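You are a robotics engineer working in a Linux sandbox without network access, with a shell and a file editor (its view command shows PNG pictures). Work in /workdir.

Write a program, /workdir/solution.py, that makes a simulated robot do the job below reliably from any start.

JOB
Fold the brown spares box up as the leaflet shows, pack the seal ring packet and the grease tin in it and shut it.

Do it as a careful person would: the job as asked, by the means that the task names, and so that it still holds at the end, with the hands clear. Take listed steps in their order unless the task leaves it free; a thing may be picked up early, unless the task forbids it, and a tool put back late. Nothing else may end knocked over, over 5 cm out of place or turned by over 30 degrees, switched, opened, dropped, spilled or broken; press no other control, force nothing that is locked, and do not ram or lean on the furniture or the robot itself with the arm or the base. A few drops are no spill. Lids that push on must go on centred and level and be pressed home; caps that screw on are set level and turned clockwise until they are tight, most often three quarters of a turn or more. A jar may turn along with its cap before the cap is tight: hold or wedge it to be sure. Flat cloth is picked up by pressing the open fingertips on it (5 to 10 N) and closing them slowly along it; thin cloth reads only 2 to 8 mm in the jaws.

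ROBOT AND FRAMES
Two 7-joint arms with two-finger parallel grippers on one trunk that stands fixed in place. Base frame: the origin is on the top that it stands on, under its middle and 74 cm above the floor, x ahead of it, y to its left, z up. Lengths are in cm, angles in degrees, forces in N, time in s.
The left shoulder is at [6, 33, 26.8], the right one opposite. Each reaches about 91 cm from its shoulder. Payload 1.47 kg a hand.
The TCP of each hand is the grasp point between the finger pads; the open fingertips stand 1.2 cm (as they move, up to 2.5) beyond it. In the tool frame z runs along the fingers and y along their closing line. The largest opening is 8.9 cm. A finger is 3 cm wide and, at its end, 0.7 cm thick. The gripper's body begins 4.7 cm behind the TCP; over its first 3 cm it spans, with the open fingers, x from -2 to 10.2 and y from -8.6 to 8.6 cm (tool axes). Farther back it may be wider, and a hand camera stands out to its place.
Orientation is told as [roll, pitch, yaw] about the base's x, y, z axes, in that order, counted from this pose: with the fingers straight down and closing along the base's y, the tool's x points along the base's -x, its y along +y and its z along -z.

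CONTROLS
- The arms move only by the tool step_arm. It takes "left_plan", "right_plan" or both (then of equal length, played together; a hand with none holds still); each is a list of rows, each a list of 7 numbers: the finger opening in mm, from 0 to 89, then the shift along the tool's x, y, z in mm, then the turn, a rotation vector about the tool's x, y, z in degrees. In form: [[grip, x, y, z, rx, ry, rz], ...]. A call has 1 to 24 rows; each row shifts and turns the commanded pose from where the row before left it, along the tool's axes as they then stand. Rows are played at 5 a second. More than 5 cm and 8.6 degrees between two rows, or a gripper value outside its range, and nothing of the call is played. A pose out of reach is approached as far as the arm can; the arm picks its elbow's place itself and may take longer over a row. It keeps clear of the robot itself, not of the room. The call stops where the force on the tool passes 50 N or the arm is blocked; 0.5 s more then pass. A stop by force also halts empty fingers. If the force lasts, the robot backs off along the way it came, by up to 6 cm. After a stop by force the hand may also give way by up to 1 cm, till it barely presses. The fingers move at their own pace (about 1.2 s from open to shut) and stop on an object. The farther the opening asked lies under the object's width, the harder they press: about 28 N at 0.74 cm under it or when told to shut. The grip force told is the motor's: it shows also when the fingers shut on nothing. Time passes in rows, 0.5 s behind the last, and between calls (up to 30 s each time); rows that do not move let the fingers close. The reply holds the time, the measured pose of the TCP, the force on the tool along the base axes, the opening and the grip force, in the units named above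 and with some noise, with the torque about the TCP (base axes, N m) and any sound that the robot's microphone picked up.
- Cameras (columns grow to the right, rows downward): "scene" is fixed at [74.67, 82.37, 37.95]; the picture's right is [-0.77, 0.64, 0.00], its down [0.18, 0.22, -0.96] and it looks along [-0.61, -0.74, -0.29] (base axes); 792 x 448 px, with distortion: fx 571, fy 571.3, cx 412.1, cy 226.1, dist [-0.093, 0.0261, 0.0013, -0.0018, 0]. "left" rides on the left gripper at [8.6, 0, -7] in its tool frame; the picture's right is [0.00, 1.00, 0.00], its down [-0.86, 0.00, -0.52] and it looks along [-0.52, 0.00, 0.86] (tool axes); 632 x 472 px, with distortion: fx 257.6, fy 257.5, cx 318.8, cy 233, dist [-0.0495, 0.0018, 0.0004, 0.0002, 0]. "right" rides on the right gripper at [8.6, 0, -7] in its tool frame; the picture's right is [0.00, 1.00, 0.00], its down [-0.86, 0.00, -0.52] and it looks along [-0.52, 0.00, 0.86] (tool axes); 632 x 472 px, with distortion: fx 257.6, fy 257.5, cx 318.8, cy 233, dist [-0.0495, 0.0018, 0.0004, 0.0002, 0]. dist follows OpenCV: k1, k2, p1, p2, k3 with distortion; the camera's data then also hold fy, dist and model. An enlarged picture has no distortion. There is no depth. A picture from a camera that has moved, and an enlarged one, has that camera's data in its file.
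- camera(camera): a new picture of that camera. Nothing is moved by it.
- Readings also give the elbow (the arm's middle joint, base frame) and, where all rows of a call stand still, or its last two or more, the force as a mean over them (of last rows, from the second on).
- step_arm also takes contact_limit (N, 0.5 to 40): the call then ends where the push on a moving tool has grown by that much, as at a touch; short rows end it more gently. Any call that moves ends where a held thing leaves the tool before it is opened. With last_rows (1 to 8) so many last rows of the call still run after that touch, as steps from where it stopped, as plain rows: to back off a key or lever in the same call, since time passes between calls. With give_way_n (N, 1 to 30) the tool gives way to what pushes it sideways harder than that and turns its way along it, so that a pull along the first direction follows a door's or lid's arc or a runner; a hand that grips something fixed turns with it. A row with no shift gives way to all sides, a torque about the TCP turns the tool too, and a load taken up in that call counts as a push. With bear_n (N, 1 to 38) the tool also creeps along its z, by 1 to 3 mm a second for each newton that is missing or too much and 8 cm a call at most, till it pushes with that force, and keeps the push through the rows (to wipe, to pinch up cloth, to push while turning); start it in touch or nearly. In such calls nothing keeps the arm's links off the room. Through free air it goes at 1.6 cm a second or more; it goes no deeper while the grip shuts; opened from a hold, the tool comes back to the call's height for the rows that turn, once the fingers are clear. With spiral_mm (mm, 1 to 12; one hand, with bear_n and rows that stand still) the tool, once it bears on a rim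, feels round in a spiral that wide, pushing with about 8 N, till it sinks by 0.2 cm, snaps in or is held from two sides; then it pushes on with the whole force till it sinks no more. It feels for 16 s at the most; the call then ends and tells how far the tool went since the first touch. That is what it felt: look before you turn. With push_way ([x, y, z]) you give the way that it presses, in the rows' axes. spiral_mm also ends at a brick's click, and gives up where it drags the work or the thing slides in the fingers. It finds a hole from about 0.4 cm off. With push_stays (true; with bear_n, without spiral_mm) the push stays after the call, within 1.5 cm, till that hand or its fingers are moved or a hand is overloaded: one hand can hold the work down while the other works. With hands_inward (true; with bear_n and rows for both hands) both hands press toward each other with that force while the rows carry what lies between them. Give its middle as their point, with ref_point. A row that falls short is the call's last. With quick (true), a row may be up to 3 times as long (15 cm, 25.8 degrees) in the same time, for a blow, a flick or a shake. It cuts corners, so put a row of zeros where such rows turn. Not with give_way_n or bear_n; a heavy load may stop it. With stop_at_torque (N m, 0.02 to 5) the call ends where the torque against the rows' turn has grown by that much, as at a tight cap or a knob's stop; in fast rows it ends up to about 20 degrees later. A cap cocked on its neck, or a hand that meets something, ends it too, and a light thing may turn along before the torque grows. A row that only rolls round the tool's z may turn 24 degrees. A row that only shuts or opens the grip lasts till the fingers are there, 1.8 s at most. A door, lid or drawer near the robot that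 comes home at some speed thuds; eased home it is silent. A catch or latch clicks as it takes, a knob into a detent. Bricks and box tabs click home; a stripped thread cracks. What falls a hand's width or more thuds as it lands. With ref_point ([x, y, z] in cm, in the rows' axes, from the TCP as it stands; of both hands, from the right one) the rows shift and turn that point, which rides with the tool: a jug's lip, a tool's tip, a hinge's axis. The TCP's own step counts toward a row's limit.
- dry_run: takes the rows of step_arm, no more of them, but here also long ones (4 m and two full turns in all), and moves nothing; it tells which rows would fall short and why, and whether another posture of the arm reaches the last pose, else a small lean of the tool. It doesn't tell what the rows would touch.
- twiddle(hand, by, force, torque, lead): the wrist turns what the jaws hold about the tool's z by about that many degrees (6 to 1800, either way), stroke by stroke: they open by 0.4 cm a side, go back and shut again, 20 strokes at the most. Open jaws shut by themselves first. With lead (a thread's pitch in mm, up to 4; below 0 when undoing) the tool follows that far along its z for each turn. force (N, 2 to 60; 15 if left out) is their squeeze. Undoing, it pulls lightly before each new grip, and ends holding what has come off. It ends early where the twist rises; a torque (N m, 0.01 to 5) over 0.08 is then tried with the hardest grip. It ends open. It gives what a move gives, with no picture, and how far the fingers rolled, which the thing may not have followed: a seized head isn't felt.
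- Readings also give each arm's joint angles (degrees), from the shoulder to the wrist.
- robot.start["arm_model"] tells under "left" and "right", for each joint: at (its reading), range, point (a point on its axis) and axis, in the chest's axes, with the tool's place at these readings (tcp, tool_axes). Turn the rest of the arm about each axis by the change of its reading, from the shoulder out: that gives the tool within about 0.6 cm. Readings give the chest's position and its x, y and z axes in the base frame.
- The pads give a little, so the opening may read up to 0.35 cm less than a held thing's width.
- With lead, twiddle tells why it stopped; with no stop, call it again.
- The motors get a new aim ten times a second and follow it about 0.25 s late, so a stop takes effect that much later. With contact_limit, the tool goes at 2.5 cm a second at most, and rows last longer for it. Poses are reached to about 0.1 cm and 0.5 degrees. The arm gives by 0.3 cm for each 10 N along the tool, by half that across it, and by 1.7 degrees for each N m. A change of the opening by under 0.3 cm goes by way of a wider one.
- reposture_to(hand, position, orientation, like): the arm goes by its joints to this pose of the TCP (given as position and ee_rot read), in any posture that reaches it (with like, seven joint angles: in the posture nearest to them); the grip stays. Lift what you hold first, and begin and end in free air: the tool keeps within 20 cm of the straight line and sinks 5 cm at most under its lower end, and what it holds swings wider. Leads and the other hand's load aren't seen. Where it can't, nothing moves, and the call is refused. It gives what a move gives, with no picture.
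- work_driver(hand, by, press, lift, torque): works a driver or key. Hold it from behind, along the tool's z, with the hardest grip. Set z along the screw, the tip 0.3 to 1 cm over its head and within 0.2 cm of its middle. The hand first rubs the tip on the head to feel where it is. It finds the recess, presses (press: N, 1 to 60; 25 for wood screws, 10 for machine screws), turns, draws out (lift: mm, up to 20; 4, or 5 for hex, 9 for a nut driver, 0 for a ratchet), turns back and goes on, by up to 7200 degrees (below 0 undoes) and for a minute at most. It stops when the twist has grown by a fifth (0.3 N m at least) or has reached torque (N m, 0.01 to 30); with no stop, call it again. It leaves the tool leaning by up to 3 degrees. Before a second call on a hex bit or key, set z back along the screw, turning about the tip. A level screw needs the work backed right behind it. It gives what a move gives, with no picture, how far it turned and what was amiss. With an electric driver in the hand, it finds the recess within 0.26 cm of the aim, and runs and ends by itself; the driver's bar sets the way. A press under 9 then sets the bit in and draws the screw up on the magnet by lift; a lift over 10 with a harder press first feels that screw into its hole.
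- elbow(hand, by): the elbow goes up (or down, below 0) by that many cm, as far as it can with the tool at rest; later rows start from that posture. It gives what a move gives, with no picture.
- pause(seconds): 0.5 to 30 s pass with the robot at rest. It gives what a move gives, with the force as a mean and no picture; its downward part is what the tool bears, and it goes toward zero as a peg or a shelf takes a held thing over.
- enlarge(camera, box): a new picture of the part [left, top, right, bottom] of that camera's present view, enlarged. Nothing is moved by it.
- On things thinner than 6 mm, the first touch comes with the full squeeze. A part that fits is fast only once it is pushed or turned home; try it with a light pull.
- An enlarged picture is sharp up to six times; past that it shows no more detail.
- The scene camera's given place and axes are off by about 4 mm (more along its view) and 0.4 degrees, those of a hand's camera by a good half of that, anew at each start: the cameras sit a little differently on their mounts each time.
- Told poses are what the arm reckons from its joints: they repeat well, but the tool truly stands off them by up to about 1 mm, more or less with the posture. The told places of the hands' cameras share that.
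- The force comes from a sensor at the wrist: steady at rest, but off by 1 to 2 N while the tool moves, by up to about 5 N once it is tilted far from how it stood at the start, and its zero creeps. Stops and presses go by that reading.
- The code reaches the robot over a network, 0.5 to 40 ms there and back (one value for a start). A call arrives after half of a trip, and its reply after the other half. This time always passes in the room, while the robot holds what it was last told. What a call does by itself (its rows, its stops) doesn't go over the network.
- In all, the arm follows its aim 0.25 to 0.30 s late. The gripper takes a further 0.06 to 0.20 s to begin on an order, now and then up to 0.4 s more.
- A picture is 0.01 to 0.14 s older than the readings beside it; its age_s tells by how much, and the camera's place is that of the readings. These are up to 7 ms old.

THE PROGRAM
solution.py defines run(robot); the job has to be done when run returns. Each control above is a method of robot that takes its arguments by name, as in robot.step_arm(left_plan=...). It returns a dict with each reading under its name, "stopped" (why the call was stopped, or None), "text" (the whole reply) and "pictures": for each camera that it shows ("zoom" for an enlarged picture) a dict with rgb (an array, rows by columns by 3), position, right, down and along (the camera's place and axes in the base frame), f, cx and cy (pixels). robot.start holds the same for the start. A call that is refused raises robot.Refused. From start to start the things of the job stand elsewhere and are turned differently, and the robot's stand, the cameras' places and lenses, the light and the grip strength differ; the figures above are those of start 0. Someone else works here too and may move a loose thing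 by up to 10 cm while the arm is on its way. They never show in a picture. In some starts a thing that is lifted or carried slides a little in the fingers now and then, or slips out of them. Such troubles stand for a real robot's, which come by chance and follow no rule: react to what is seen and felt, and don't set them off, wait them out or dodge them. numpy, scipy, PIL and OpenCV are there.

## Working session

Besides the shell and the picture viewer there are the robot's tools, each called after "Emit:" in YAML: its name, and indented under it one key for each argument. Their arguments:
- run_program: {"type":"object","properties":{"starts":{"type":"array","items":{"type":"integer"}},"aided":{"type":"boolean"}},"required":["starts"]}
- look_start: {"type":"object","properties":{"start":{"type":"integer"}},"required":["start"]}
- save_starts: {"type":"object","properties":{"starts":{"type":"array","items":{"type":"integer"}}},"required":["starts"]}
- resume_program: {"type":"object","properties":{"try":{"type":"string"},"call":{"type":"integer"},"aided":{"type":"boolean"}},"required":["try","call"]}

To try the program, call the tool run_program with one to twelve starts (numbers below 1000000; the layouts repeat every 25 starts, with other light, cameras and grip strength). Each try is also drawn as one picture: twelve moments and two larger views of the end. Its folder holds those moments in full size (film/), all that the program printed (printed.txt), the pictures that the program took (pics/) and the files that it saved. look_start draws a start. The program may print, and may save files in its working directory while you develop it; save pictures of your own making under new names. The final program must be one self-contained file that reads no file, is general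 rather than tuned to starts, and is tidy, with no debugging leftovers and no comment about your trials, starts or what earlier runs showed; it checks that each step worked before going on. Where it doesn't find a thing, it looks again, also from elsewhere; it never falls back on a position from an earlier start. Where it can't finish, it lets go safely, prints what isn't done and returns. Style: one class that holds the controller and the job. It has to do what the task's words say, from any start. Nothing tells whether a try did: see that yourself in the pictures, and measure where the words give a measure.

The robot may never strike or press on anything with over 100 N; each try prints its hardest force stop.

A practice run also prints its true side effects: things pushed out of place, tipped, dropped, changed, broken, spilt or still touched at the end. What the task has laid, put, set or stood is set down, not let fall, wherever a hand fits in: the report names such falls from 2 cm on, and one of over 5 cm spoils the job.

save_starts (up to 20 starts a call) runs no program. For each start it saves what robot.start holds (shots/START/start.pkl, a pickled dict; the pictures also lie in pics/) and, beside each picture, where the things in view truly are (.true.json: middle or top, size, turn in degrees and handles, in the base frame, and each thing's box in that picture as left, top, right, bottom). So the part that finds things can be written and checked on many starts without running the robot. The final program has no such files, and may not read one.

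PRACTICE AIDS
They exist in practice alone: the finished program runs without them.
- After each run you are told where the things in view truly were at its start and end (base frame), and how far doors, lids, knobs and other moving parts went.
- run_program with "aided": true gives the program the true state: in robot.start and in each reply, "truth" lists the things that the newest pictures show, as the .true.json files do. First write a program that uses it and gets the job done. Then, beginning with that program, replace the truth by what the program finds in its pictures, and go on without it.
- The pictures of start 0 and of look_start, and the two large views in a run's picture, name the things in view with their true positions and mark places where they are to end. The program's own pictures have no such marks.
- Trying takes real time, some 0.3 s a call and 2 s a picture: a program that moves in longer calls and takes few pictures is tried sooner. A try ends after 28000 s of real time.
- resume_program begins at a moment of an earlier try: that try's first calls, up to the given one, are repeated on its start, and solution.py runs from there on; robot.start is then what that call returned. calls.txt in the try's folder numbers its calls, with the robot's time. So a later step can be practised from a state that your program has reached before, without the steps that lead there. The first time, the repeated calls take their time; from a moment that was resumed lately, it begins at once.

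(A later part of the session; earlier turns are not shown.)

View /tmp/m0.png

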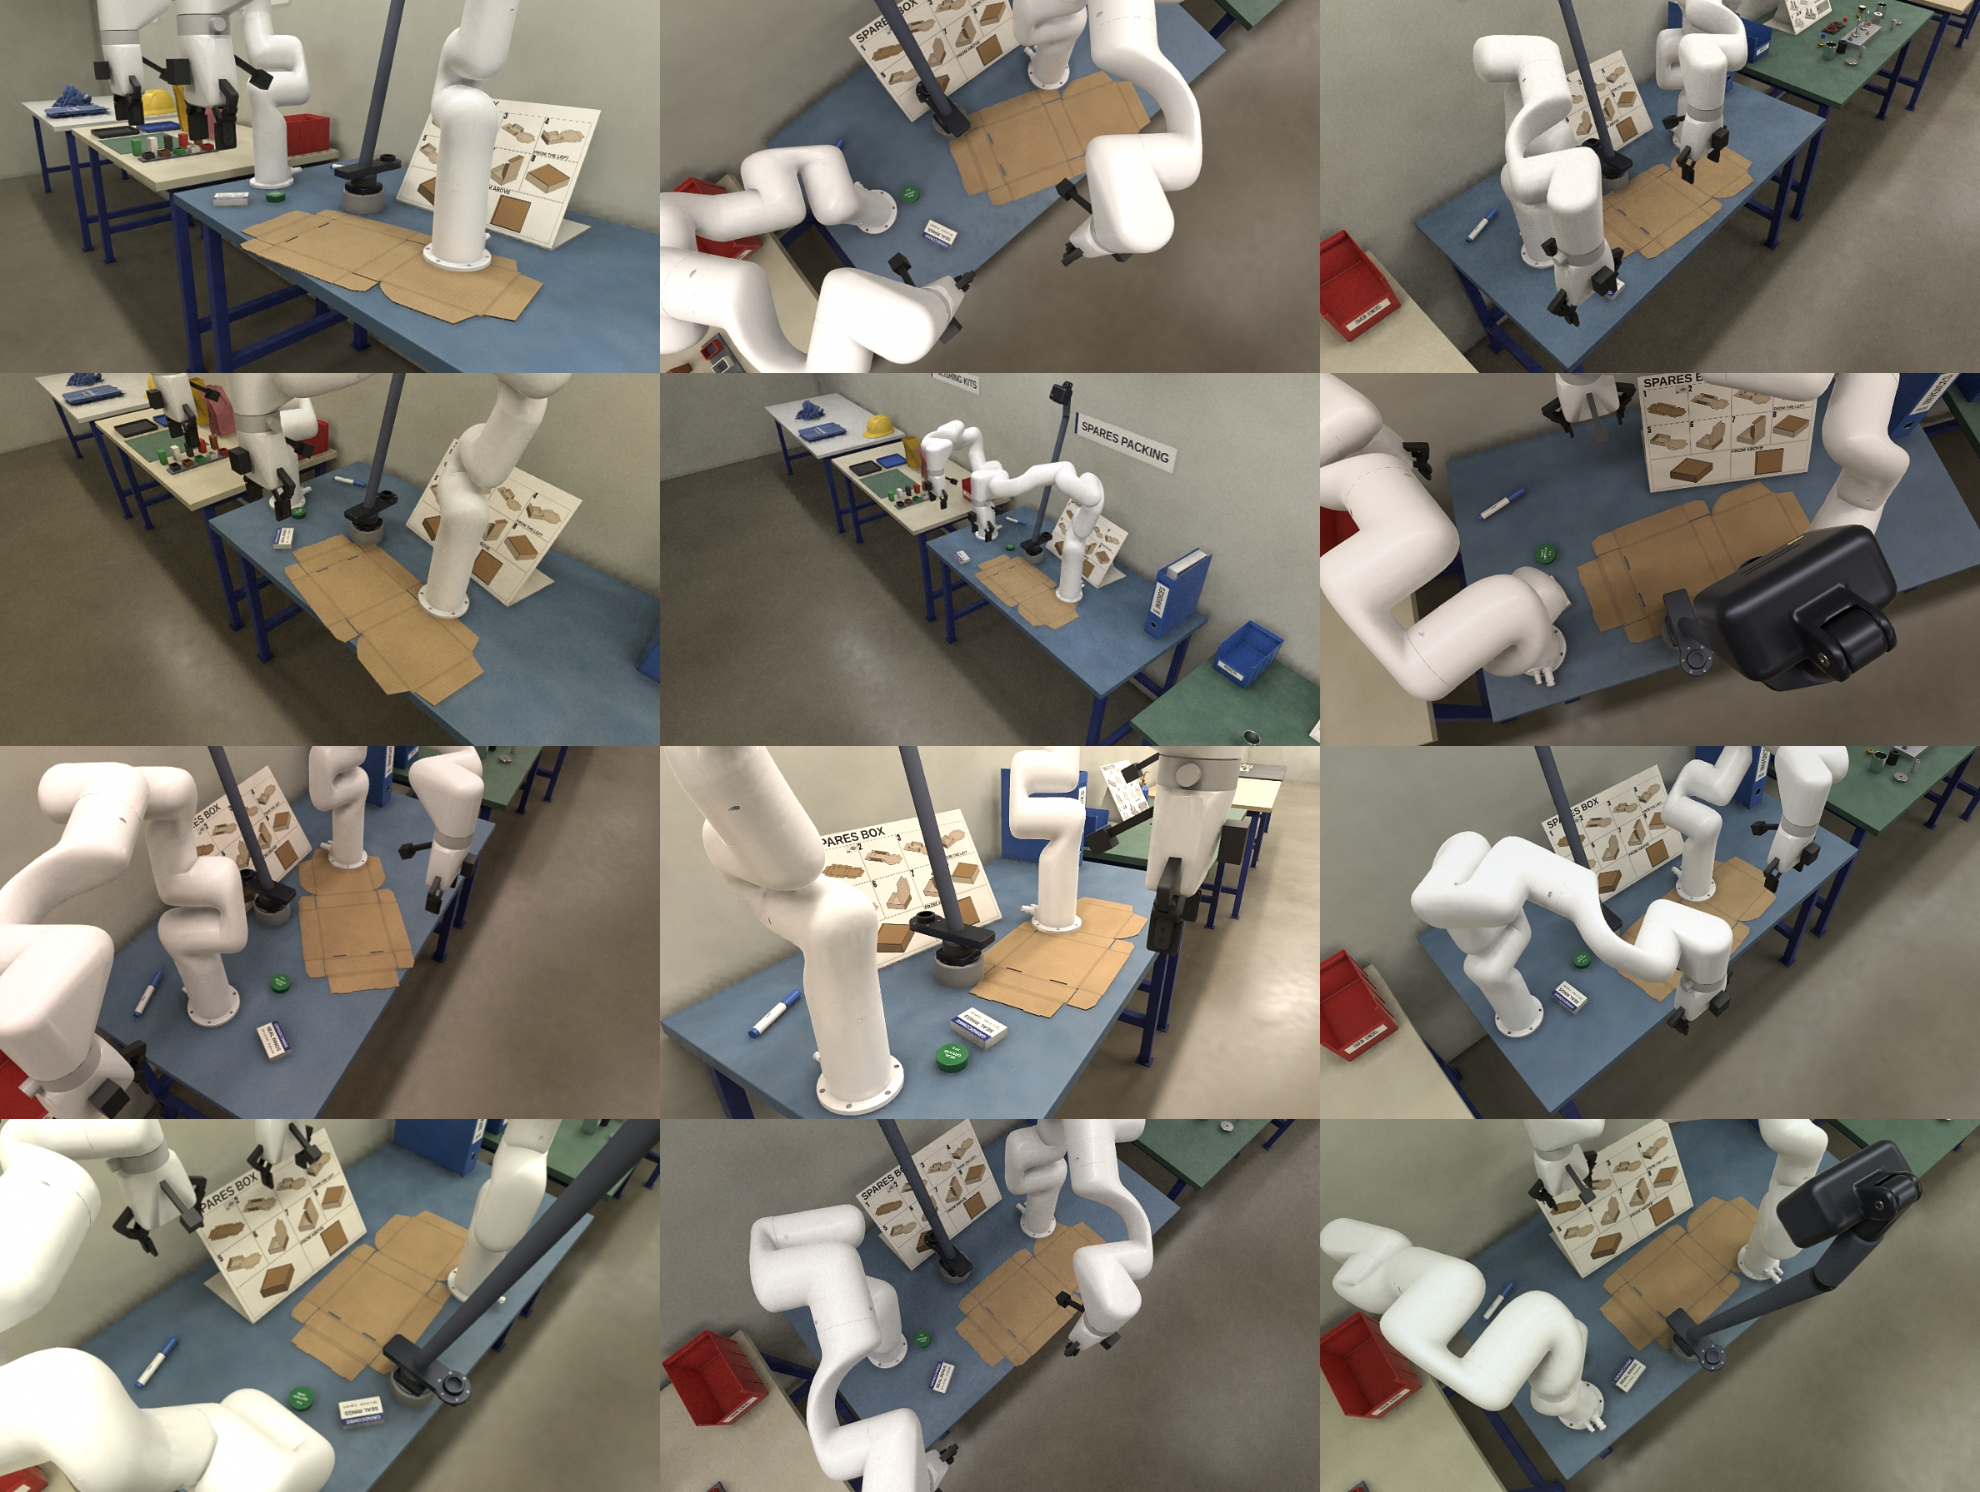

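View /tmp/m1.png

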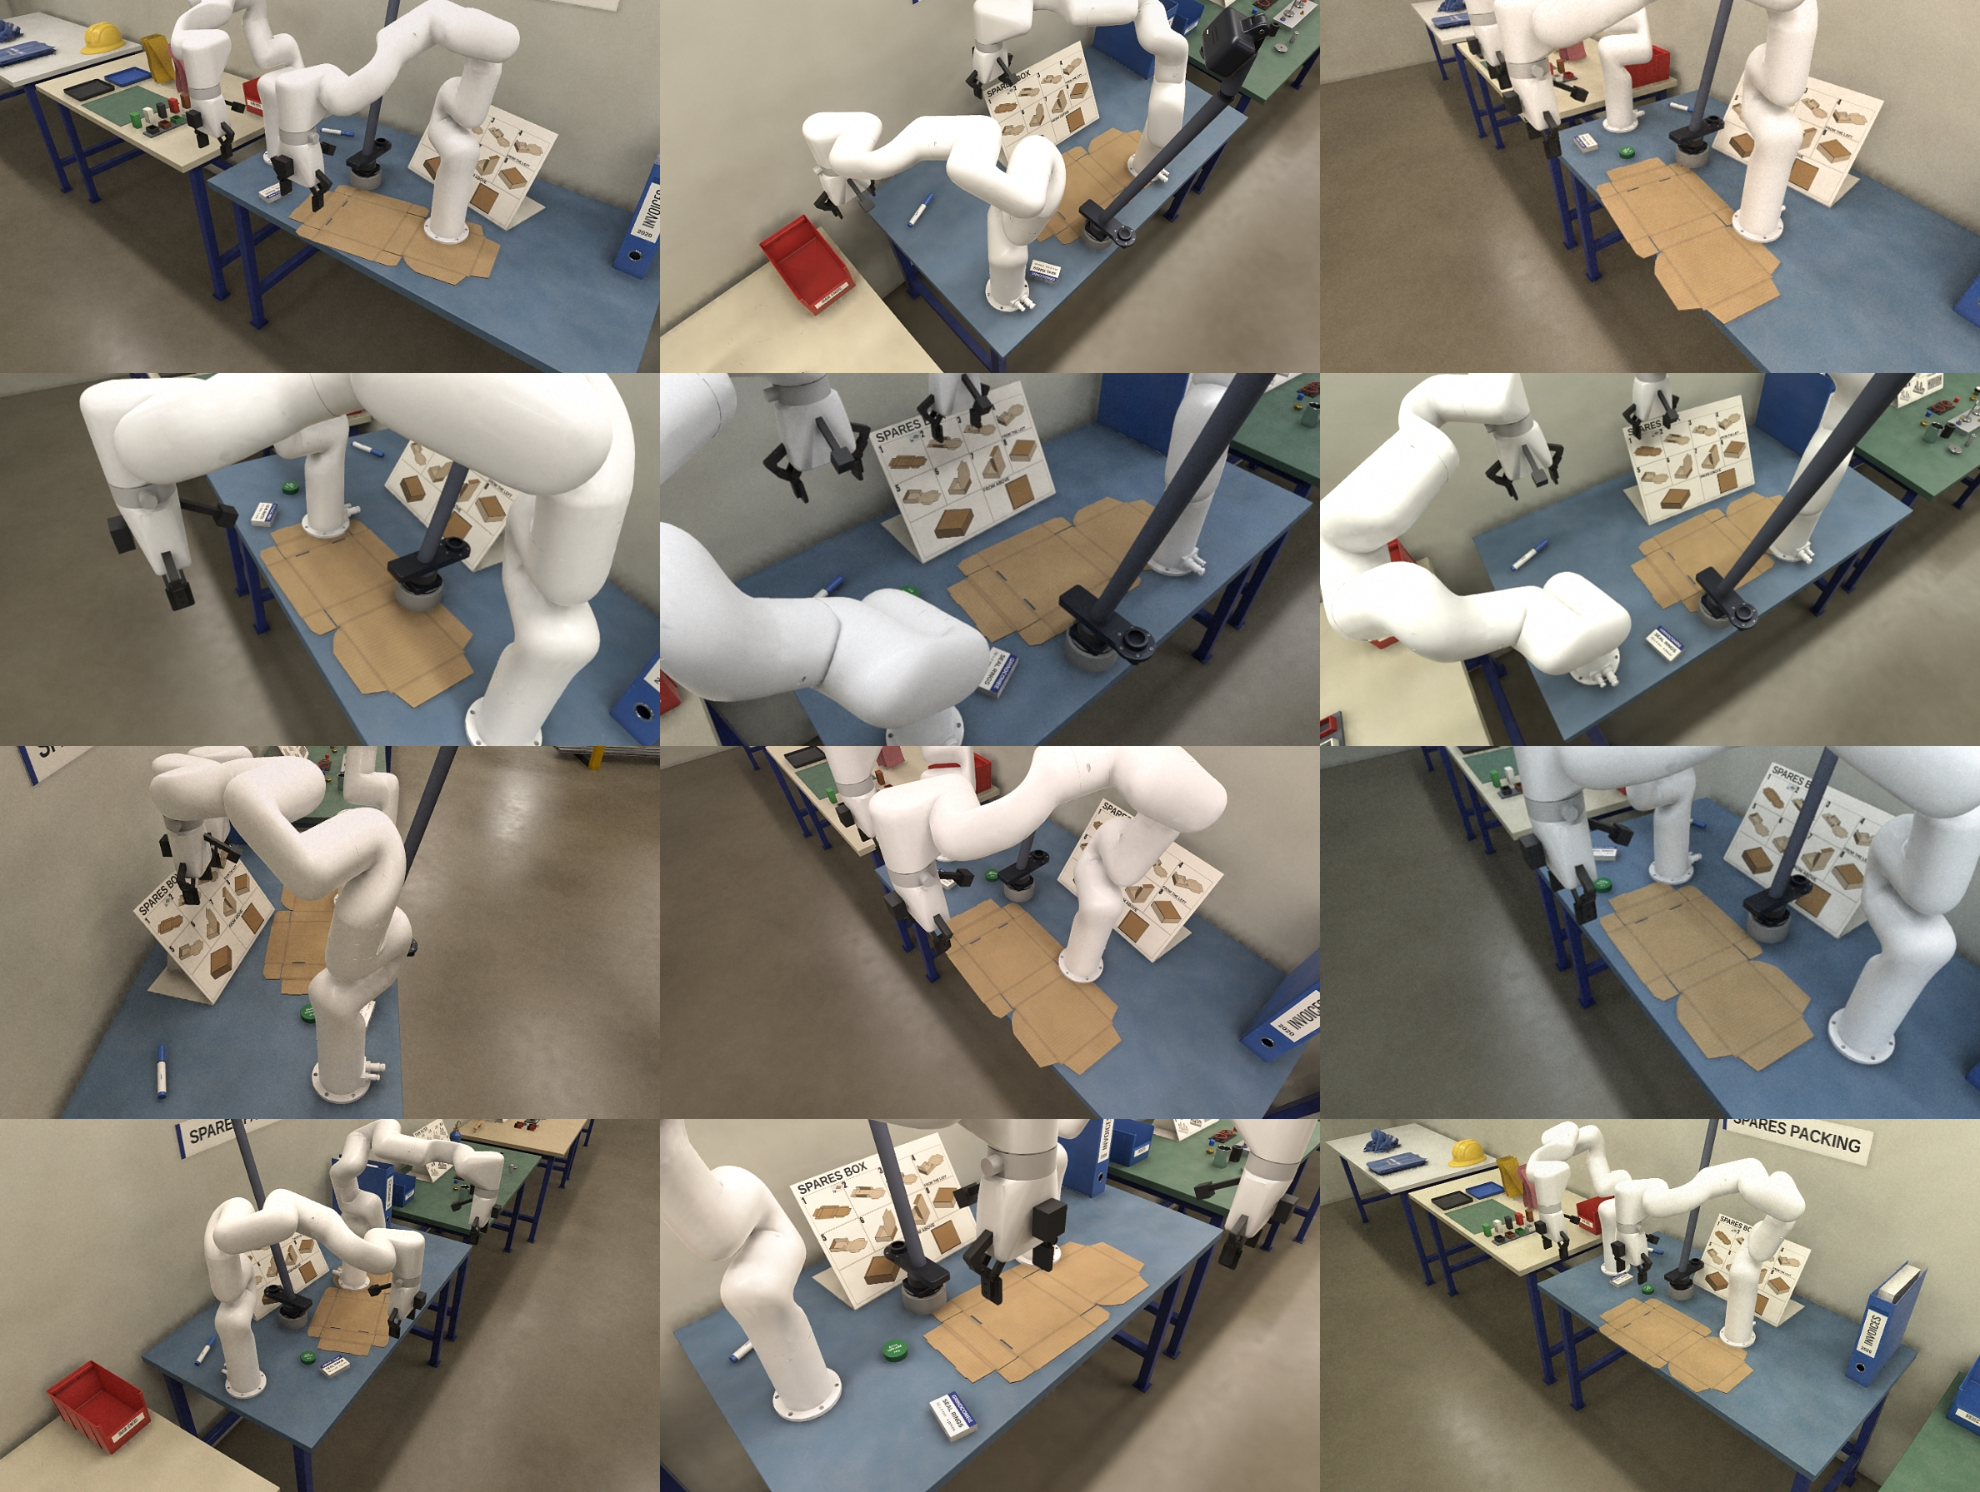

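```bash
cd /workdir; python3 -c "
import json,glob,pickle
for i in [10,9,16]:
    T={}
    for f in glob.glob(f'shots/{i}/pics/*.true.json'):
        for t in json.load(open(f))['things']: T[t['name']]=t
    for t in T.values():
        t.pop('box',None); print(t)
    print()
"; python3 -c "
import numpy,scipy,cv2,PIL;print(numpy.__version__,scipy.__version__,cv2.__version__,PIL.__version__)
import importlib
for m in ['matplotlib','mujoco','torch','numba','sklearn','skimage']:
    try: importlib.import_module(m);print(m,'ok')
    except Exception as e: print(m,'no')
"; which gcc g++ cc
```

```text
{'name': 'brown spares box', 'centre': [23.7, 7.5, 0.2], 'size': [18.3, 19.3, 0.3], 'yaw': 1.0, 'tilt': 0, 'foot_top_z': [0.0, 0.3]}
{'name': 'seal ring packet', 'centre': [24.5, -26.1, 0.9], 'size': [8.5, 5.2, 1.8], 'yaw': 120.0, 'tilt': 0, 'foot_top_z': [0.0, 1.8]}
{'name': 'brown spares box inside', 'top': [23.7, 7.7, 0.3], 'size': [15.6, 15.6], 'yaw': 1.0}
{'name': 'grease tin', 'centre': [11.6, -23.1, 0.9], 'size': [5.1, 5.1, 1.8], 'yaw': -118.0, 'tilt': 0, 'foot_top_z': [0.0, 1.8]}
{'name': 'brown spares box right side', 'centre': [35.6, 7.7, 0.2], 'moves': 'turns', 'axis': [0.01, -1.0, 0.0], 'pivot': [32.9, 7.6, 0.2], 'now': 0.0, 'shut_open': [90.0, 0.0]}
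{'name': 'brown spares box right front ear', 'centre': [35.7, -4.6, 0.2], 'handles': [[35.3, -6.9, 0.2]], 'moves': 'turns', 'axis': [-1.0, -0.01, 0.0], 'pivot': [35.7, -1.6, 0.2], 'now': -0.0, 'shut_open': [90.0, 0.0]}
{'name': 'brown spares box right back ear', 'centre': [35.4, 19.9, 0.2], 'handles': [[34.9, 22.2, 0.2]], 'moves': 'turns', 'axis': [1.0, 0.01, 0.0], 'pivot': [35.5, 17.0, 0.2], 'now': 0.0, 'shut_open': [90.0, 0.0]}
{'name': 'brown spares box front wall', 'centre': [23.9, -4.8, 0.2], 'moves': 'turns', 'axis': [-1.0, -0.01, 0.0], 'pivot': [23.9, -2.1, 0.2], 'now': -0.0, 'shut_open': [90.0, 0.0]}
{'name': 'brown spares box back wall', 'centre': [23.6, 19.9, 0.2], 'moves': 'turns', 'axis': [1.0, 0.01, 0.0], 'pivot': [23.6, 17.2, 0.2], 'now': -0.0, 'shut_open': [90.0, 0.0]}
{'name': 'brown spares box wall top', 'centre': [23.9, -7.8, 0.2], 'moves': 'turns', 'axis': [-1.0, -0.01, 0.0], 'pivot': [23.9, -7.4, 0.2], 'now': -0.0, 'shut_open': [90.0, 0.0]}
{'name': 'brown spares box inner wall', 'centre': [24.0, -10.7, 0.2], 'handles': [[24.0, -12.5, 0.2]], 'moves': 'turns', 'axis': [-1.0, -0.01, 0.0], 'pivot': [23.9, -8.1, 0.2], 'now': -0.0, 'shut_open': [90.0, 0.0]}
{'name': 'brown spares box right lid wing', 'centre': [34.2, 32.1, 0.2], 'handles': [[35.8, 33.4, 0.2]], 'moves': 'turns', 'axis': [0.01, -1.0, 0.0], 'pivot': [32.1, 31.8, 0.2], 'now': 0.0, 'shut_open': [90.0, 0.0]}
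{'name': 'brown spares box lid', 'centre': [23.5, 31.7, 0.2], 'moves': 'turns', 'axis': [1.0, 0.01, 0.0], 'pivot': [23.6, 22.5, 0.2], 'now': 0.0, 'shut_open': [90.0, 0.0]}
{'name': 'brown spares box left side', 'centre': [11.9, 7.4, 0.2], 'moves': 'turns', 'axis': [-0.01, 1.0, 0.0], 'pivot': [14.6, 7.4, 0.2], 'now': 0.0, 'shut_open': [90.0, 0.0]}
{'name': 'brown spares box left front ear', 'centre': [12.1, -4.9, 0.2], 'handles': [[13.2, -7.1, 0.2]], 'moves': 'turns', 'axis': [-1.0, -0.01, 0.0], 'pivot': [12.0, -1.9, 0.2], 'now': -0.0, 'shut_open': [90.0, 0.0]}
{'name': 'brown spares box left back ear', 'centre': [11.8, 19.6, 0.2], 'handles': [[12.8, 21.9, 0.2]], 'moves': 'turns', 'axis': [1.0, 0.01, 0.0], 'pivot': [11.8, 16.7, 0.2], 'now': 0.0, 'shut_open': [90.0, 0.0]}

{'name': 'brown spares box', 'centre': [21.0, -11.8, 0.2], 'size': [18.3, 19.3, 0.3], 'yaw': -174.0, 'tilt': 0, 'foot_top_z': [0.0, 0.3]}
{'name': 'seal ring packet', 'centre': [3.9, 12.1, 0.9], 'size': [8.5, 5.2, 1.8], 'yaw': 53.0, 'tilt': 0, 'foot_top_z': [0.0, 1.8]}
{'name': 'brown spares box inside', 'top': [21.0, -11.9, 0.3], 'size': [15.6, 15.6], 'yaw': -174.0}
{'name': 'grease tin', 'centre': [15.0, 18.3, 0.9], 'size': [5.1, 5.1, 1.8], 'yaw': -152.0, 'tilt': 0, 'foot_top_z': [0.0, 1.8]}
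{'name': 'leaflet', 'centre': [47.5, -8.3, 13.3], 'size': [42.0, 19.3, 26.5], 'yaw': -89.0, 'tilt': 0, 'foot_top_z': [0.0, 26.5]}
{'name': 'brown spares box left side', 'centre': [32.8, -10.6, 0.2], 'moves': 'turns', 'axis': [0.1, -0.99, 0.0], 'pivot': [30.1, -10.8, 0.2], 'now': 0.0, 'shut_open': [90.0, 0.0]}
{'name': 'brown spares box left front ear', 'centre': [31.5, 1.6, 0.2], 'handles': [[30.2, 3.8, 0.2]], 'moves': 'turns', 'axis': [0.99, 0.1, 0.0], 'pivot': [31.9, -1.3, 0.2], 'now': -0.0, 'shut_open': [90.0, 0.0]}
{'name': 'brown spares box left back ear', 'centre': [34.0, -22.8, 0.2], 'handles': [[33.2, -25.1, 0.2]], 'moves': 'turns', 'axis': [-0.99, -0.1, 0.0], 'pivot': [33.8, -19.8, 0.2], 'now': 0.0, 'shut_open': [90.0, 0.0]}
{'name': 'marker pen', 'centre': [45.0, 34.0, 0.9], 'size': [13.5, 2.0, 1.8], 'yaw': -70.0, 'tilt': 0, 'foot_top_z': [0.0, 1.8]}
{'name': 'brown spares box front wall', 'centre': [19.8, 0.5, 0.2], 'moves': 'turns', 'axis': [0.99, 0.1, 0.0], 'pivot': [20.0, -2.2, 0.2], 'now': -0.0, 'shut_open': [90.0, 0.0]}
{'name': 'brown spares box back wall', 'centre': [22.3, -24.0, 0.2], 'moves': 'turns', 'axis': [-0.99, -0.1, 0.0], 'pivot': [22.0, -21.4, 0.2], 'now': -0.0, 'shut_open': [90.0, 0.0]}
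{'name': 'brown spares box left lid wing', 'centre': [34.3, -35.0, 0.2], 'handles': [[36.0, -36.1, 0.2]], 'moves': 'turns', 'axis': [0.1, -0.99, 0.0], 'pivot': [32.1, -34.9, 0.2], 'now': 0.0, 'shut_open': [90.0, 0.0]}
{'name': 'brown spares box wall top', 'centre': [19.5, 3.5, 0.2], 'moves': 'turns', 'axis': [0.99, 0.1, 0.0], 'pivot': [19.5, 3.1, 0.2], 'now': -0.0, 'shut_open': [90.0, 0.0]}
{'name': 'brown spares box inner wall', 'centre': [19.2, 6.4, 0.2], 'handles': [[19.0, 8.2, 0.2]], 'moves': 'turns', 'axis': [0.99, 0.1, 0.0], 'pivot': [19.4, 3.8, 0.2], 'now': -0.0, 'shut_open': [90.0, 0.0]}
{'name': 'brown spares box lid', 'centre': [23.5, -35.8, 0.2], 'moves': 'turns', 'axis': [-0.99, -0.1, 0.0], 'pivot': [22.5, -26.7, 0.2], 'now': 0.0, 'shut_open': [90.0, 0.0]}

{'name': 'brown spares box', 'centre': [20.1, -8.2, 0.2], 'size': [18.3, 19.3, 0.3], 'yaw': 175.0, 'tilt': 0, 'foot_top_z': [0.0, 0.3]}
{'name': 'seal ring packet', 'centre': [7.4, 17.1, 0.9], 'size': [8.5, 5.2, 1.8], 'yaw': 114.0, 'tilt': 0, 'foot_top_z': [0.0, 1.8]}
{'name': 'brown spares box inside', 'top': [20.1, -8.3, 0.3], 'size': [15.6, 15.6], 'yaw': 175.0}
{'name': 'grease tin', 'centre': [33.3, 19.6, 0.9], 'size': [5.1, 5.1, 1.8], 'yaw': 16.0, 'tilt': 0, 'foot_top_z': [0.0, 1.8]}
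{'name': 'leaflet', 'centre': [50.0, -9.5, 13.3], 'size': [42.0, 19.3, 26.5], 'yaw': -89.0, 'tilt': 0, 'foot_top_z': [0.0, 26.5]}
{'name': 'brown spares box left side', 'centre': [31.9, -9.2, 0.2], 'moves': 'turns', 'axis': [-0.08, -1.0, 0.0], 'pivot': [29.2, -8.9, 0.2], 'now': 0.0, 'shut_open': [90.0, 0.0]}
{'name': 'brown spares box left front ear', 'centre': [32.9, 3.0, 0.2], 'handles': [[32.0, 5.4, 0.2]], 'moves': 'turns', 'axis': [1.0, -0.08, 0.0], 'pivot': [32.7, 0.1, 0.2], 'now': -0.0, 'shut_open': [90.0, 0.0]}
{'name': 'marker pen', 'centre': [45.0, 34.0, 0.9], 'size': [13.5, 2.0, 1.8], 'yaw': -70.0, 'tilt': 0, 'foot_top_z': [0.0, 1.8]}
{'name': 'brown spares box left back ear', 'centre': [30.8, -21.4, 0.2], 'handles': [[29.6, -23.5, 0.2]], 'moves': 'turns', 'axis': [-1.0, 0.08, 0.0], 'pivot': [31.1, -18.5, 0.2], 'now': 0.0, 'shut_open': [90.0, 0.0]}
{'name': 'brown spares box front wall', 'centre': [21.1, 4.1, 0.2], 'moves': 'turns', 'axis': [1.0, -0.08, 0.0], 'pivot': [20.9, 1.5, 0.2], 'now': -0.0, 'shut_open': [90.0, 0.0]}
{'name': 'brown spares box wall top', 'centre': [21.4, 7.1, 0.2], 'moves': 'turns', 'axis': [1.0, -0.08, 0.0], 'pivot': [21.4, 6.7, 0.2], 'now': -0.0, 'shut_open': [90.0, 0.0]}
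{'name': 'brown spares box inner wall', 'centre': [21.6, 10.0, 0.2], 'handles': [[21.8, 11.8, 0.2]], 'moves': 'turns', 'axis': [1.0, -0.08, 0.0], 'pivot': [21.4, 7.4, 0.2], 'now': -0.0, 'shut_open': [90.0, 0.0]}
{'name': 'brown spares box back wall', 'centre': [19.0, -20.4, 0.2], 'moves': 'turns', 'axis': [-1.0, 0.08, 0.0], 'pivot': [19.3, -17.8, 0.2], 'now': -0.0, 'shut_open': [90.0, 0.0]}
{'name': 'brown spares box left lid wing', 'centre': [28.8, -33.5, 0.2], 'handles': [[30.3, -34.8, 0.2]], 'moves': 'turns', 'axis': [-0.08, -1.0, 0.0], 'pivot': [26.7, -32.9, 0.2], 'now': 0.0, 'shut_open': [90.0, 0.0]}

2.3.5 1.16.1 4.12.0 12.3.0
matplotlib no
mujoco ok
torch no
numba no
sklearn no
skimage nowhich: no gcc in (/usr/local/sbin:/usr/local/bin:/usr/sbin:/usr/bin:/sbin:/bin)
which: no g++ in (/usr/local/sbin:/usr/local/bin:/usr/sbin:/usr/bin:/sbin:/bin)
which: no cc in (/usr/local/sbin:/usr/local/bin:/usr/sbin:/usr/bin:/sbin:/bin)
```

Emit:
run_program:
  starts: [16]
  aided: true

```text
start 16: the program ran to its end; ended at 2 s after 12 calls; force stops 0; side effects: none; picture: runs/003_start16/film.png
truly, at the start (base frame, cm): brown spares box middle [20.1, -8.2, 0.2], turned 175.0 degrees; seal ring packet middle [7.4, 17.1, 0.9], turned 114.0 degrees; brown spares box inside top [20.1, -8.3, 0.3], turned 175.0 degrees; grease tin middle [33.3, 19.6, 0.9], turned 16.0 degrees; leaflet middle [50.0, -9.5, 13.3], turned -89.0 degrees; brown spares box left side middle [31.9, -9.2, 0.2], turned to 0.0 degrees (shut 90.0, open 0.0); brown spares box left front ear middle [32.9, 3.0, 0.2], turned to -0.0 degrees (shut 90.0, open 0.0); marker pen middle [45.0, 34.0, 0.9], turned -70.0 degrees; brown spares box left back ear middle [30.8, -21.4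, 0.2], turned to 0.0 degrees (shut 90.0, open 0.0); brown spares box front wall middle [21.1, 4.1, 0.2], turned to -0.0 degrees (shut 90.0, open 0.0); brown spares box wall top middle [21.4, 7.1, 0.2], turned to -0.0 degrees (shut 90.0, open 0.0); brown spares box inner wall middle [21.6, 10.0, 0.2], turned to -0.0 degrees (shut 90.0, open 0.0); brown spares box back wall middle [19.0, -20.4, 0.2], turned to -0.0 degrees (shut 90.0, open 0.0); brown spares box left lid wing middle [28.8, -33.5, 0.2], turned to 0.0 degrees (shut 90.0, open 0.0)
truly, at the end (base frame, cm): brown spares box middle [20.1, -8.2, 0.2], turned 175.0 degrees; seal ring packet middle [7.4, 17.1, 0.9], turned 114.0 degrees; brown spares box inside top [20.1, -8.3, 0.3], turned 175.0 degrees; grease tin middle [33.3, 19.6, 0.9], turned 16.0 degrees; brown spares box left side middle [31.9, -9.2, 0.2], turned to 0.0 degrees (shut 90.0, open 0.0); leaflet middle [50.0, -9.5, 13.3], turned -89.0 degrees; brown spares box left back ear middle [30.8, -21.4, 0.2], turned to 0.0 degrees (shut 90.0, open 0.0); brown spares box left front ear middle [32.9, 3.0, 0.2], turned to -0.0 degrees (shut 90.0, open 0.0); brown spares box back wall middle [19.0, -20.4, 0.2], turned to -0.0 degrees (shut 90.0, open 0.0); brown spares box front wall middle [21.1, 4.1, 0.2], turned to -0.0 degrees (shut 90.0, open 0.0); brown spares box wall top middle [21.4, 7.1, 0.2], turned to -0.0 degrees (shut 90.0, open 0.0); brown spares box inner wall middle [21.6, 10.0, 0.2], turned to -0.0 degrees (shut 90.0, open 0.0); brown spares box right side middle [8.3, -7.2, 0.2], turned to 0.0 degrees (shut 90.0, open 0.0); marker pen middle [45.0, 34.0, 0.9], turned -70.0 degrees; brown spares box left lid wing middle [28.8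, -33.5, 0.2], turned to 0.0 degrees (shut 90.0, open 0.0); brown spares box right back ear middle [7.3, -19.4, 0.2], turned to 0.0 degrees (shut 90.0, open 0.0)
truly, parts that move: brown spares box left side turns from 90 (shut) to 0 (open) degrees: 0 at the start, 0 to 0 on the way, 0 at the end; brown spares box left front ear turns from 90 (shut) to 0 (open) degrees: -0 at the start, -0 to -0 on the way, -0 at the end; brown spares box left back ear turns from 90 (shut) to 0 (open) degrees: 0 at the start, 0 to 0 on the way, 0 at the end; brown spares box front wall turns from 90 (shut) to 0 (open) degrees: -0 at the start, -0 to -0 on the way, -0 at the end; brown spares box wall top turns from 90 (shut) to 0 (open) degrees: -0 at the start, -0 to -0 on the way, -0 at the end; brown spares box inner wall turns from 90 (shut) to 0 (open) degrees: -0 at the start, -0 to -0 on the way, -0 at the end; brown spares box back wall turns from 90 (shut) to 0 (open) degrees: -0 at the start, -0 to -0 on the way, -0 at the end; brown spares box left lid wing turns from 90 (shut) to 0 (open) degrees: 0 at the start, 0 to 0 on the way, 0 at the end
1.90 times; it has an f, cx and cy of its own (447, 792, 3)
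3.96 times; it has an f, cx and cy of its own (447, 792, 3)
3.36 times; it has an f, cx and cy of its own (447, 792, 3)
3.69 times; it has an f, cx and cy of its own (447, 792, 3)
3.68 times; it has an f, cx and cy of its own (447, 792, 3)
['Refused', 'start']
t: 2.0
left_position: [37.68, 26.84, 30.23]
left_ee_rot: [-0.1, -0.1, -0.1]
left_contact_force: [0.0, 0.1, -0.1]
left_torque: [-0.02, 0.0, 0.0]
left_opening: 8.88
left_grip_force: 0.1
left_joint angles: [73.3, -47.8, -43.0, 131.1, -30.3, 87.9, -137.7]
left_elbow: [3.89, 52.3, 49.29]
right_position: [29.94, -9.52, 22.0]
right_ee_rot: [0.0, -35.0, -0.1]
right_contact_force: [0.5, -1.4, 2.6]
right_torque: [0.16, 0.25, 0.11]
right_opening: 8.88
right_grip_force: 0.0
right_joint angles: [47.6, -41.6, 11.3, 161.9, -31.9, 43.8, -102.1]
right_elbow: [-5.31, -43.8, 52.1]
chest position: [-0.0, 0.01, 26.8]
chest axes: [[1.0, -0.0001, 0.0], [0.0001, 1.0, 0.0], [0.0, 0.0, 1.0]]
```

```bash
cd /workdir; ls -R runs/003_start16; cat runs/003_start16/calls.txt; cat runs/003_start16/pics/*right*.json | head -c 1500
```

```text
runs/003_start16:
calls.txt
film
film.png
pics
printed.txt
solution.py

runs/003_start16/film:
00_0s.png
01_0s.png
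02_0s.png
03_0s.png
04_0s.png
05_0s.png
06_2s.png
07_2s.png
08_2s.png
09_2s.png
10_2s.png
11_2s.png

runs/003_start16/pics:
000_left.json
000_left.png
000_right.json
000_right.png
000_scene.json
000_scene.png
001_zoom.json
001_zoom.png
002_zoom.json
002_zoom.png
003_zoom.json
003_zoom.png
004_zoom.json
004_zoom.png
005_zoom.json
005_zoom.png
007_right.json
007_right.png
008_zoom.json
008_zoom.png
009_zoom.json
009_zoom.png
010_zoom.json
010_zoom.png
011_zoom.json
011_zoom.png
012_zoom.json
012_zoom.png
1 0.1 s enlarge
2 0.1 s enlarge
3 0.1 s enlarge
4 0.2 s enlarge
5 0.2 s enlarge
6 2.0 s reposture_to
7 2.1 s camera
8 2.1 s enlarge
9 2.1 s enlarge
10 2.2 s enlarge
11 2.2 s enlarge
12 2.3 s enlarge
{"position": [37.53, -4.3, 32.81], "right": [-0.0005, 1.0, -0.0019], "down": [0.8554, 0.0015, 0.5181], "along": [0.5181, -0.0013, -0.8554], "f": 257.6, "cx": 318.8, "cy": 233.0, "fy": 257.5, "dist": [-0.0495, 0.0018, 0.0004, 0.0002, 0], "model": "radial", "age_s": 0.039}{"position": [18.96, -9.4, 22.76], "right": [0.0019, 1.0, -0.0004], "down": [0.4055, -0.0003, 0.9141], "along": [0.9141, -0.0018, -0.4055], "f": 257.6, "cx": 318.8, "cy": 233.0, "fy": 257.5, "dist": [-0.0495, 0.0018, 0.0004, 0.0002, 0], "model": "radial", "age_s": 0.017}
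```

View /workdir/runs/003_start16/film.png

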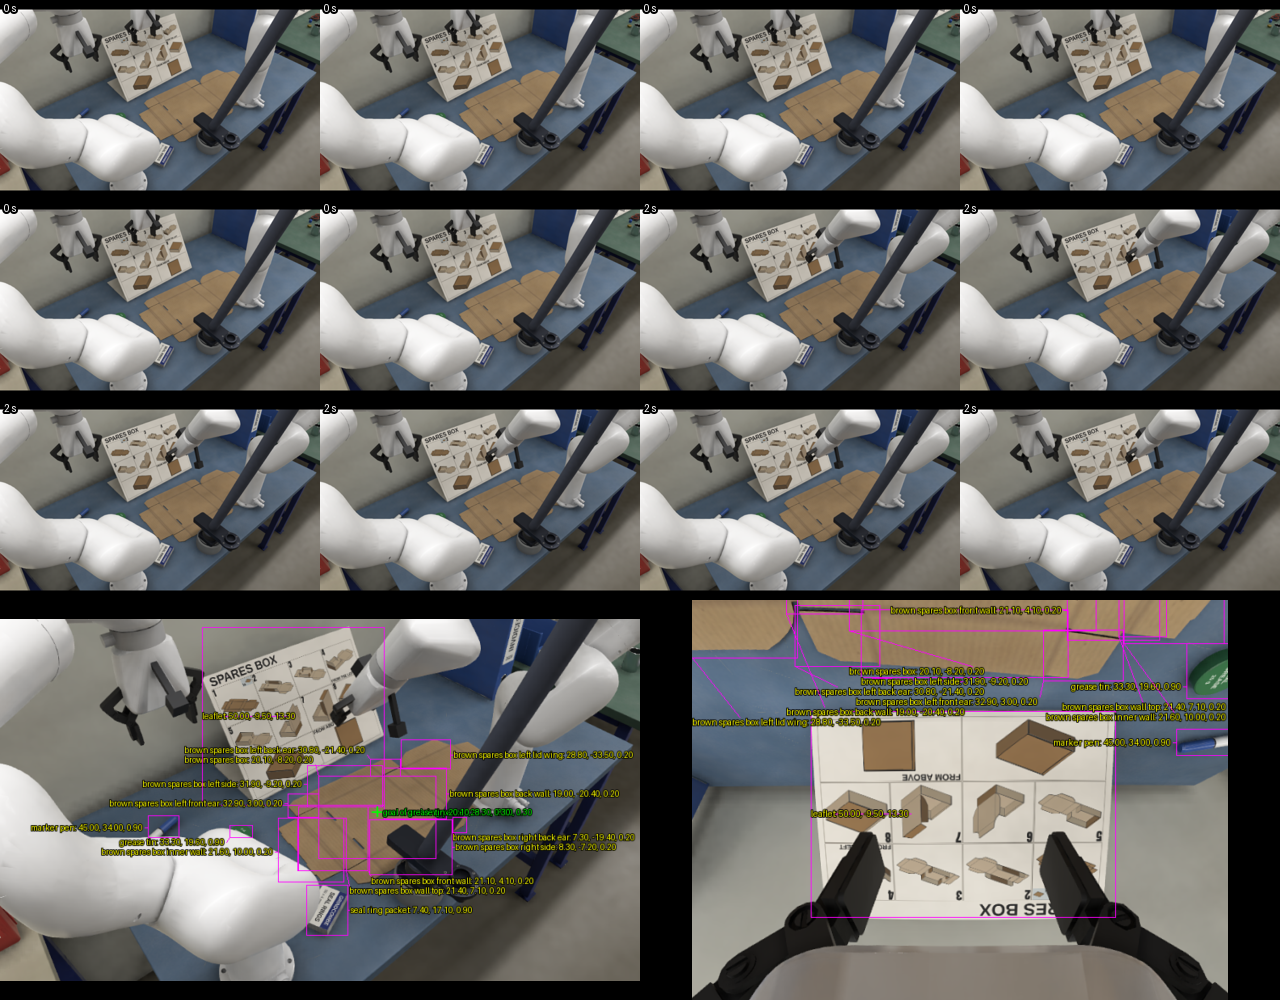

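```bash
cd /workdir; cat > solution.py <<'E'
import numpy as np, cv2, pickle
def run(robot):
    r=robot.reposture_to(hand='right',position=[30,-9.5,26],orientation=[0,-52,0]); print(r['text'])
    r=robot.camera(camera='right')
    for b in [[130,30,510,330]]:
        r=robot.enlarge(camera='right',box=b)
    for y in (115,185):
      for x in (140,230,320,410):
        r=robot.enlarge(camera='right',box=[x-15,y,x+105,y+90])
E
```

```text
(no output)
```

Emit:
run_program:
  starts: [16]
  aided: true

```text
start 16: the program ran to its end; ended at 2 s after 11 calls; force stops 0; side effects: none; picture: runs/004_start16/film.png
truly, at the start (base frame, cm): brown spares box middle [20.1, -8.2, 0.2], turned 175.0 degrees; seal ring packet middle [7.4, 17.1, 0.9], turned 114.0 degrees; brown spares box inside top [20.1, -8.3, 0.3], turned 175.0 degrees; grease tin middle [33.3, 19.6, 0.9], turned 16.0 degrees; leaflet middle [50.0, -9.5, 13.3], turned -89.0 degrees; brown spares box left side middle [31.9, -9.2, 0.2], turned to 0.0 degrees (shut 90.0, open 0.0); brown spares box left front ear middle [32.9, 3.0, 0.2], turned to -0.0 degrees (shut 90.0, open 0.0); marker pen middle [45.0, 34.0, 0.9], turned -70.0 degrees; brown spares box left back ear middle [30.8, -21.4, 0.2], turned to 0.0 degrees (shut 90.0, open 0.0); brown spares box front wall middle [21.1, 4.1, 0.2], turned to -0.0 degrees (shut 90.0, open 0.0); brown spares box wall top middle [21.4, 7.1, 0.2], turned to -0.0 degrees (shut 90.0, open 0.0); brown spares box inner wall middle [21.6, 10.0, 0.2], turned to -0.0 degrees (shut 90.0, open 0.0); brown spares box back wall middle [19.0, -20.4, 0.2], turned to -0.0 degrees (shut 90.0, open 0.0); brown spares box left lid wing middle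 [28.8, -33.5, 0.2], turned to 0.0 degrees (shut 90.0, open 0.0)
truly, at the end (base frame, cm): brown spares box middle [20.1, -8.2, 0.2], turned 175.0 degrees; seal ring packet middle [7.4, 17.1, 0.9], turned 114.0 degrees; brown spares box inside top [20.1, -8.3, 0.3], turned 175.0 degrees; grease tin middle [33.3, 19.6, 0.9], turned 16.0 degrees; brown spares box left side middle [31.9, -9.2, 0.2], turned to 0.0 degrees (shut 90.0, open 0.0); leaflet middle [50.0, -9.5, 13.3], turned -89.0 degrees; brown spares box left back ear middle [30.8, -21.4, 0.2], turned to 0.0 degrees (shut 90.0, open 0.0); brown spares box left front ear middle [32.9, 3.0, 0.2], turned to -0.0 degrees (shut 90.0, open 0.0); brown spares box back wall middle [19.0, -20.4, 0.2], turned to -0.0 degrees (shut 90.0, open 0.0); brown spares box front wall middle [21.1, 4.1, 0.2], turned to -0.0 degrees (shut 90.0, open 0.0); marker pen middle [45.0, 34.0, 0.9], turned -70.0 degrees; brown spares box wall top middle [21.4, 7.1, 0.2], turned to -0.0 degrees (shut 90.0, open 0.0); brown spares box inner wall middle [21.6, 10.0, 0.2], turned to -0.0 degrees (shut 90.0, open 0.0); brown spares box right side middle [8.3, -7.2, 0.2], turned to 0.0 degrees (shut 90.0, open 0.0); brown spares box left lid wing middle [28.8, -33.5, 0.2], turned to 0.0 degrees (shut 90.0, open 0.0); brown spares box right back ear middle [7.3, -19.4, 0.2], turned to 0.0 degrees (shut 90.0, open 0.0)
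truly, parts that move: brown spares box left side turns from 90 (shut) to 0 (open) degrees: 0 at the start, 0 to 0 on the way, 0 at the end; brown spares box left front ear turns from 90 (shut) to 0 (open) degrees: -0 at the start, -0 to -0 on the way, -0 at the end; brown spares box left back ear turns from 90 (shut) to 0 (open) degrees: 0 at the start, 0 to 0 on the way, 0 at the end; brown spares box front wall turns from 90 (shut) to 0 (open) degrees: -0 at the start, -0 to -0 on the way, -0 at the end; brown spares box wall top turns from 90 (shut) to 0 (open) degrees: -0 at the start, -0 to -0 on the way, -0 at the end; brown spares box inner wall turns from 90 (shut) to 0 (open) degrees: -0 at the start, -0 to -0 on the way, -0 at the end; brown spares box back wall turns from 90 (shut) to 0 (open) degrees: -0 at the start, -0 to -0 on the way, -0 at the end; brown spares box left lid wing turns from 90 (shut) to 0 (open) degrees: 0 at the start, 0 to 0 on the way, 0 at the end
t: 1.9
left_position: [37.68, 26.84, 30.23]
left_ee_rot: [-0.1, -0.1, -0.1]
left_contact_force: [0.1, 0.1, 0.0]
left_torque: [-0.02, 0.01, 0.01]
left_opening: 8.88
left_grip_force: 0.1
left_joint angles: [73.3, -47.8, -43.0, 131.1, -30.3, 87.9, -137.7]
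left_elbow: [3.89, 52.3, 49.29]
right_position: [29.93, -9.54, 25.98]
right_ee_rot: [-0.2, -52.2, 0.2]
right_contact_force: [0.7, -2.5, 3.8]
right_torque: [0.17, 0.47, 0.28]
right_opening: 8.88
right_grip_force: 0.0
right_joint angles: [49.8, -48.1, 17.6, 164.1, -47.3, 47.3, -87.0]
right_elbow: [-7.11, -46.1, 50.1]
chest position: [-0.0, 0.01, 26.8]
chest axes: [[1.0, -0.0001, 0.0], [0.0001, 1.0, 0.0], [0.0, 0.0, 1.0]]
```

```bash
cd /workdir/runs/004_start16/pics; ls; python3 -c "
import cv2,numpy as np
a=cv2.imread('003_zoom.png')[::-1,::-1]
cv2.imwrite('/tmp/a.png',cv2.resize(a,None,fx=2,fy=2,interpolation=cv2.INTER_CUBIC))
ims=[cv2.imread(f'{i:03d}_zoom.png') for i in range(4,12)]
cv2.imwrite('/tmp/b.png',np.vstack([np.hstack(ims[:4]),np.hstack(ims[4:])])[::-1,::-1])
"
```

```text
000_left.json
000_left.png
000_right.json
000_right.png
000_scene.json
000_scene.png
002_right.json
002_right.png
003_zoom.json
003_zoom.png
004_zoom.json
004_zoom.png
005_zoom.json
005_zoom.png
006_zoom.json
006_zoom.png
007_zoom.json
007_zoom.png
008_zoom.json
008_zoom.png
009_zoom.json
009_zoom.png
010_zoom.json
010_zoom.png
011_zoom.json
011_zoom.png
```

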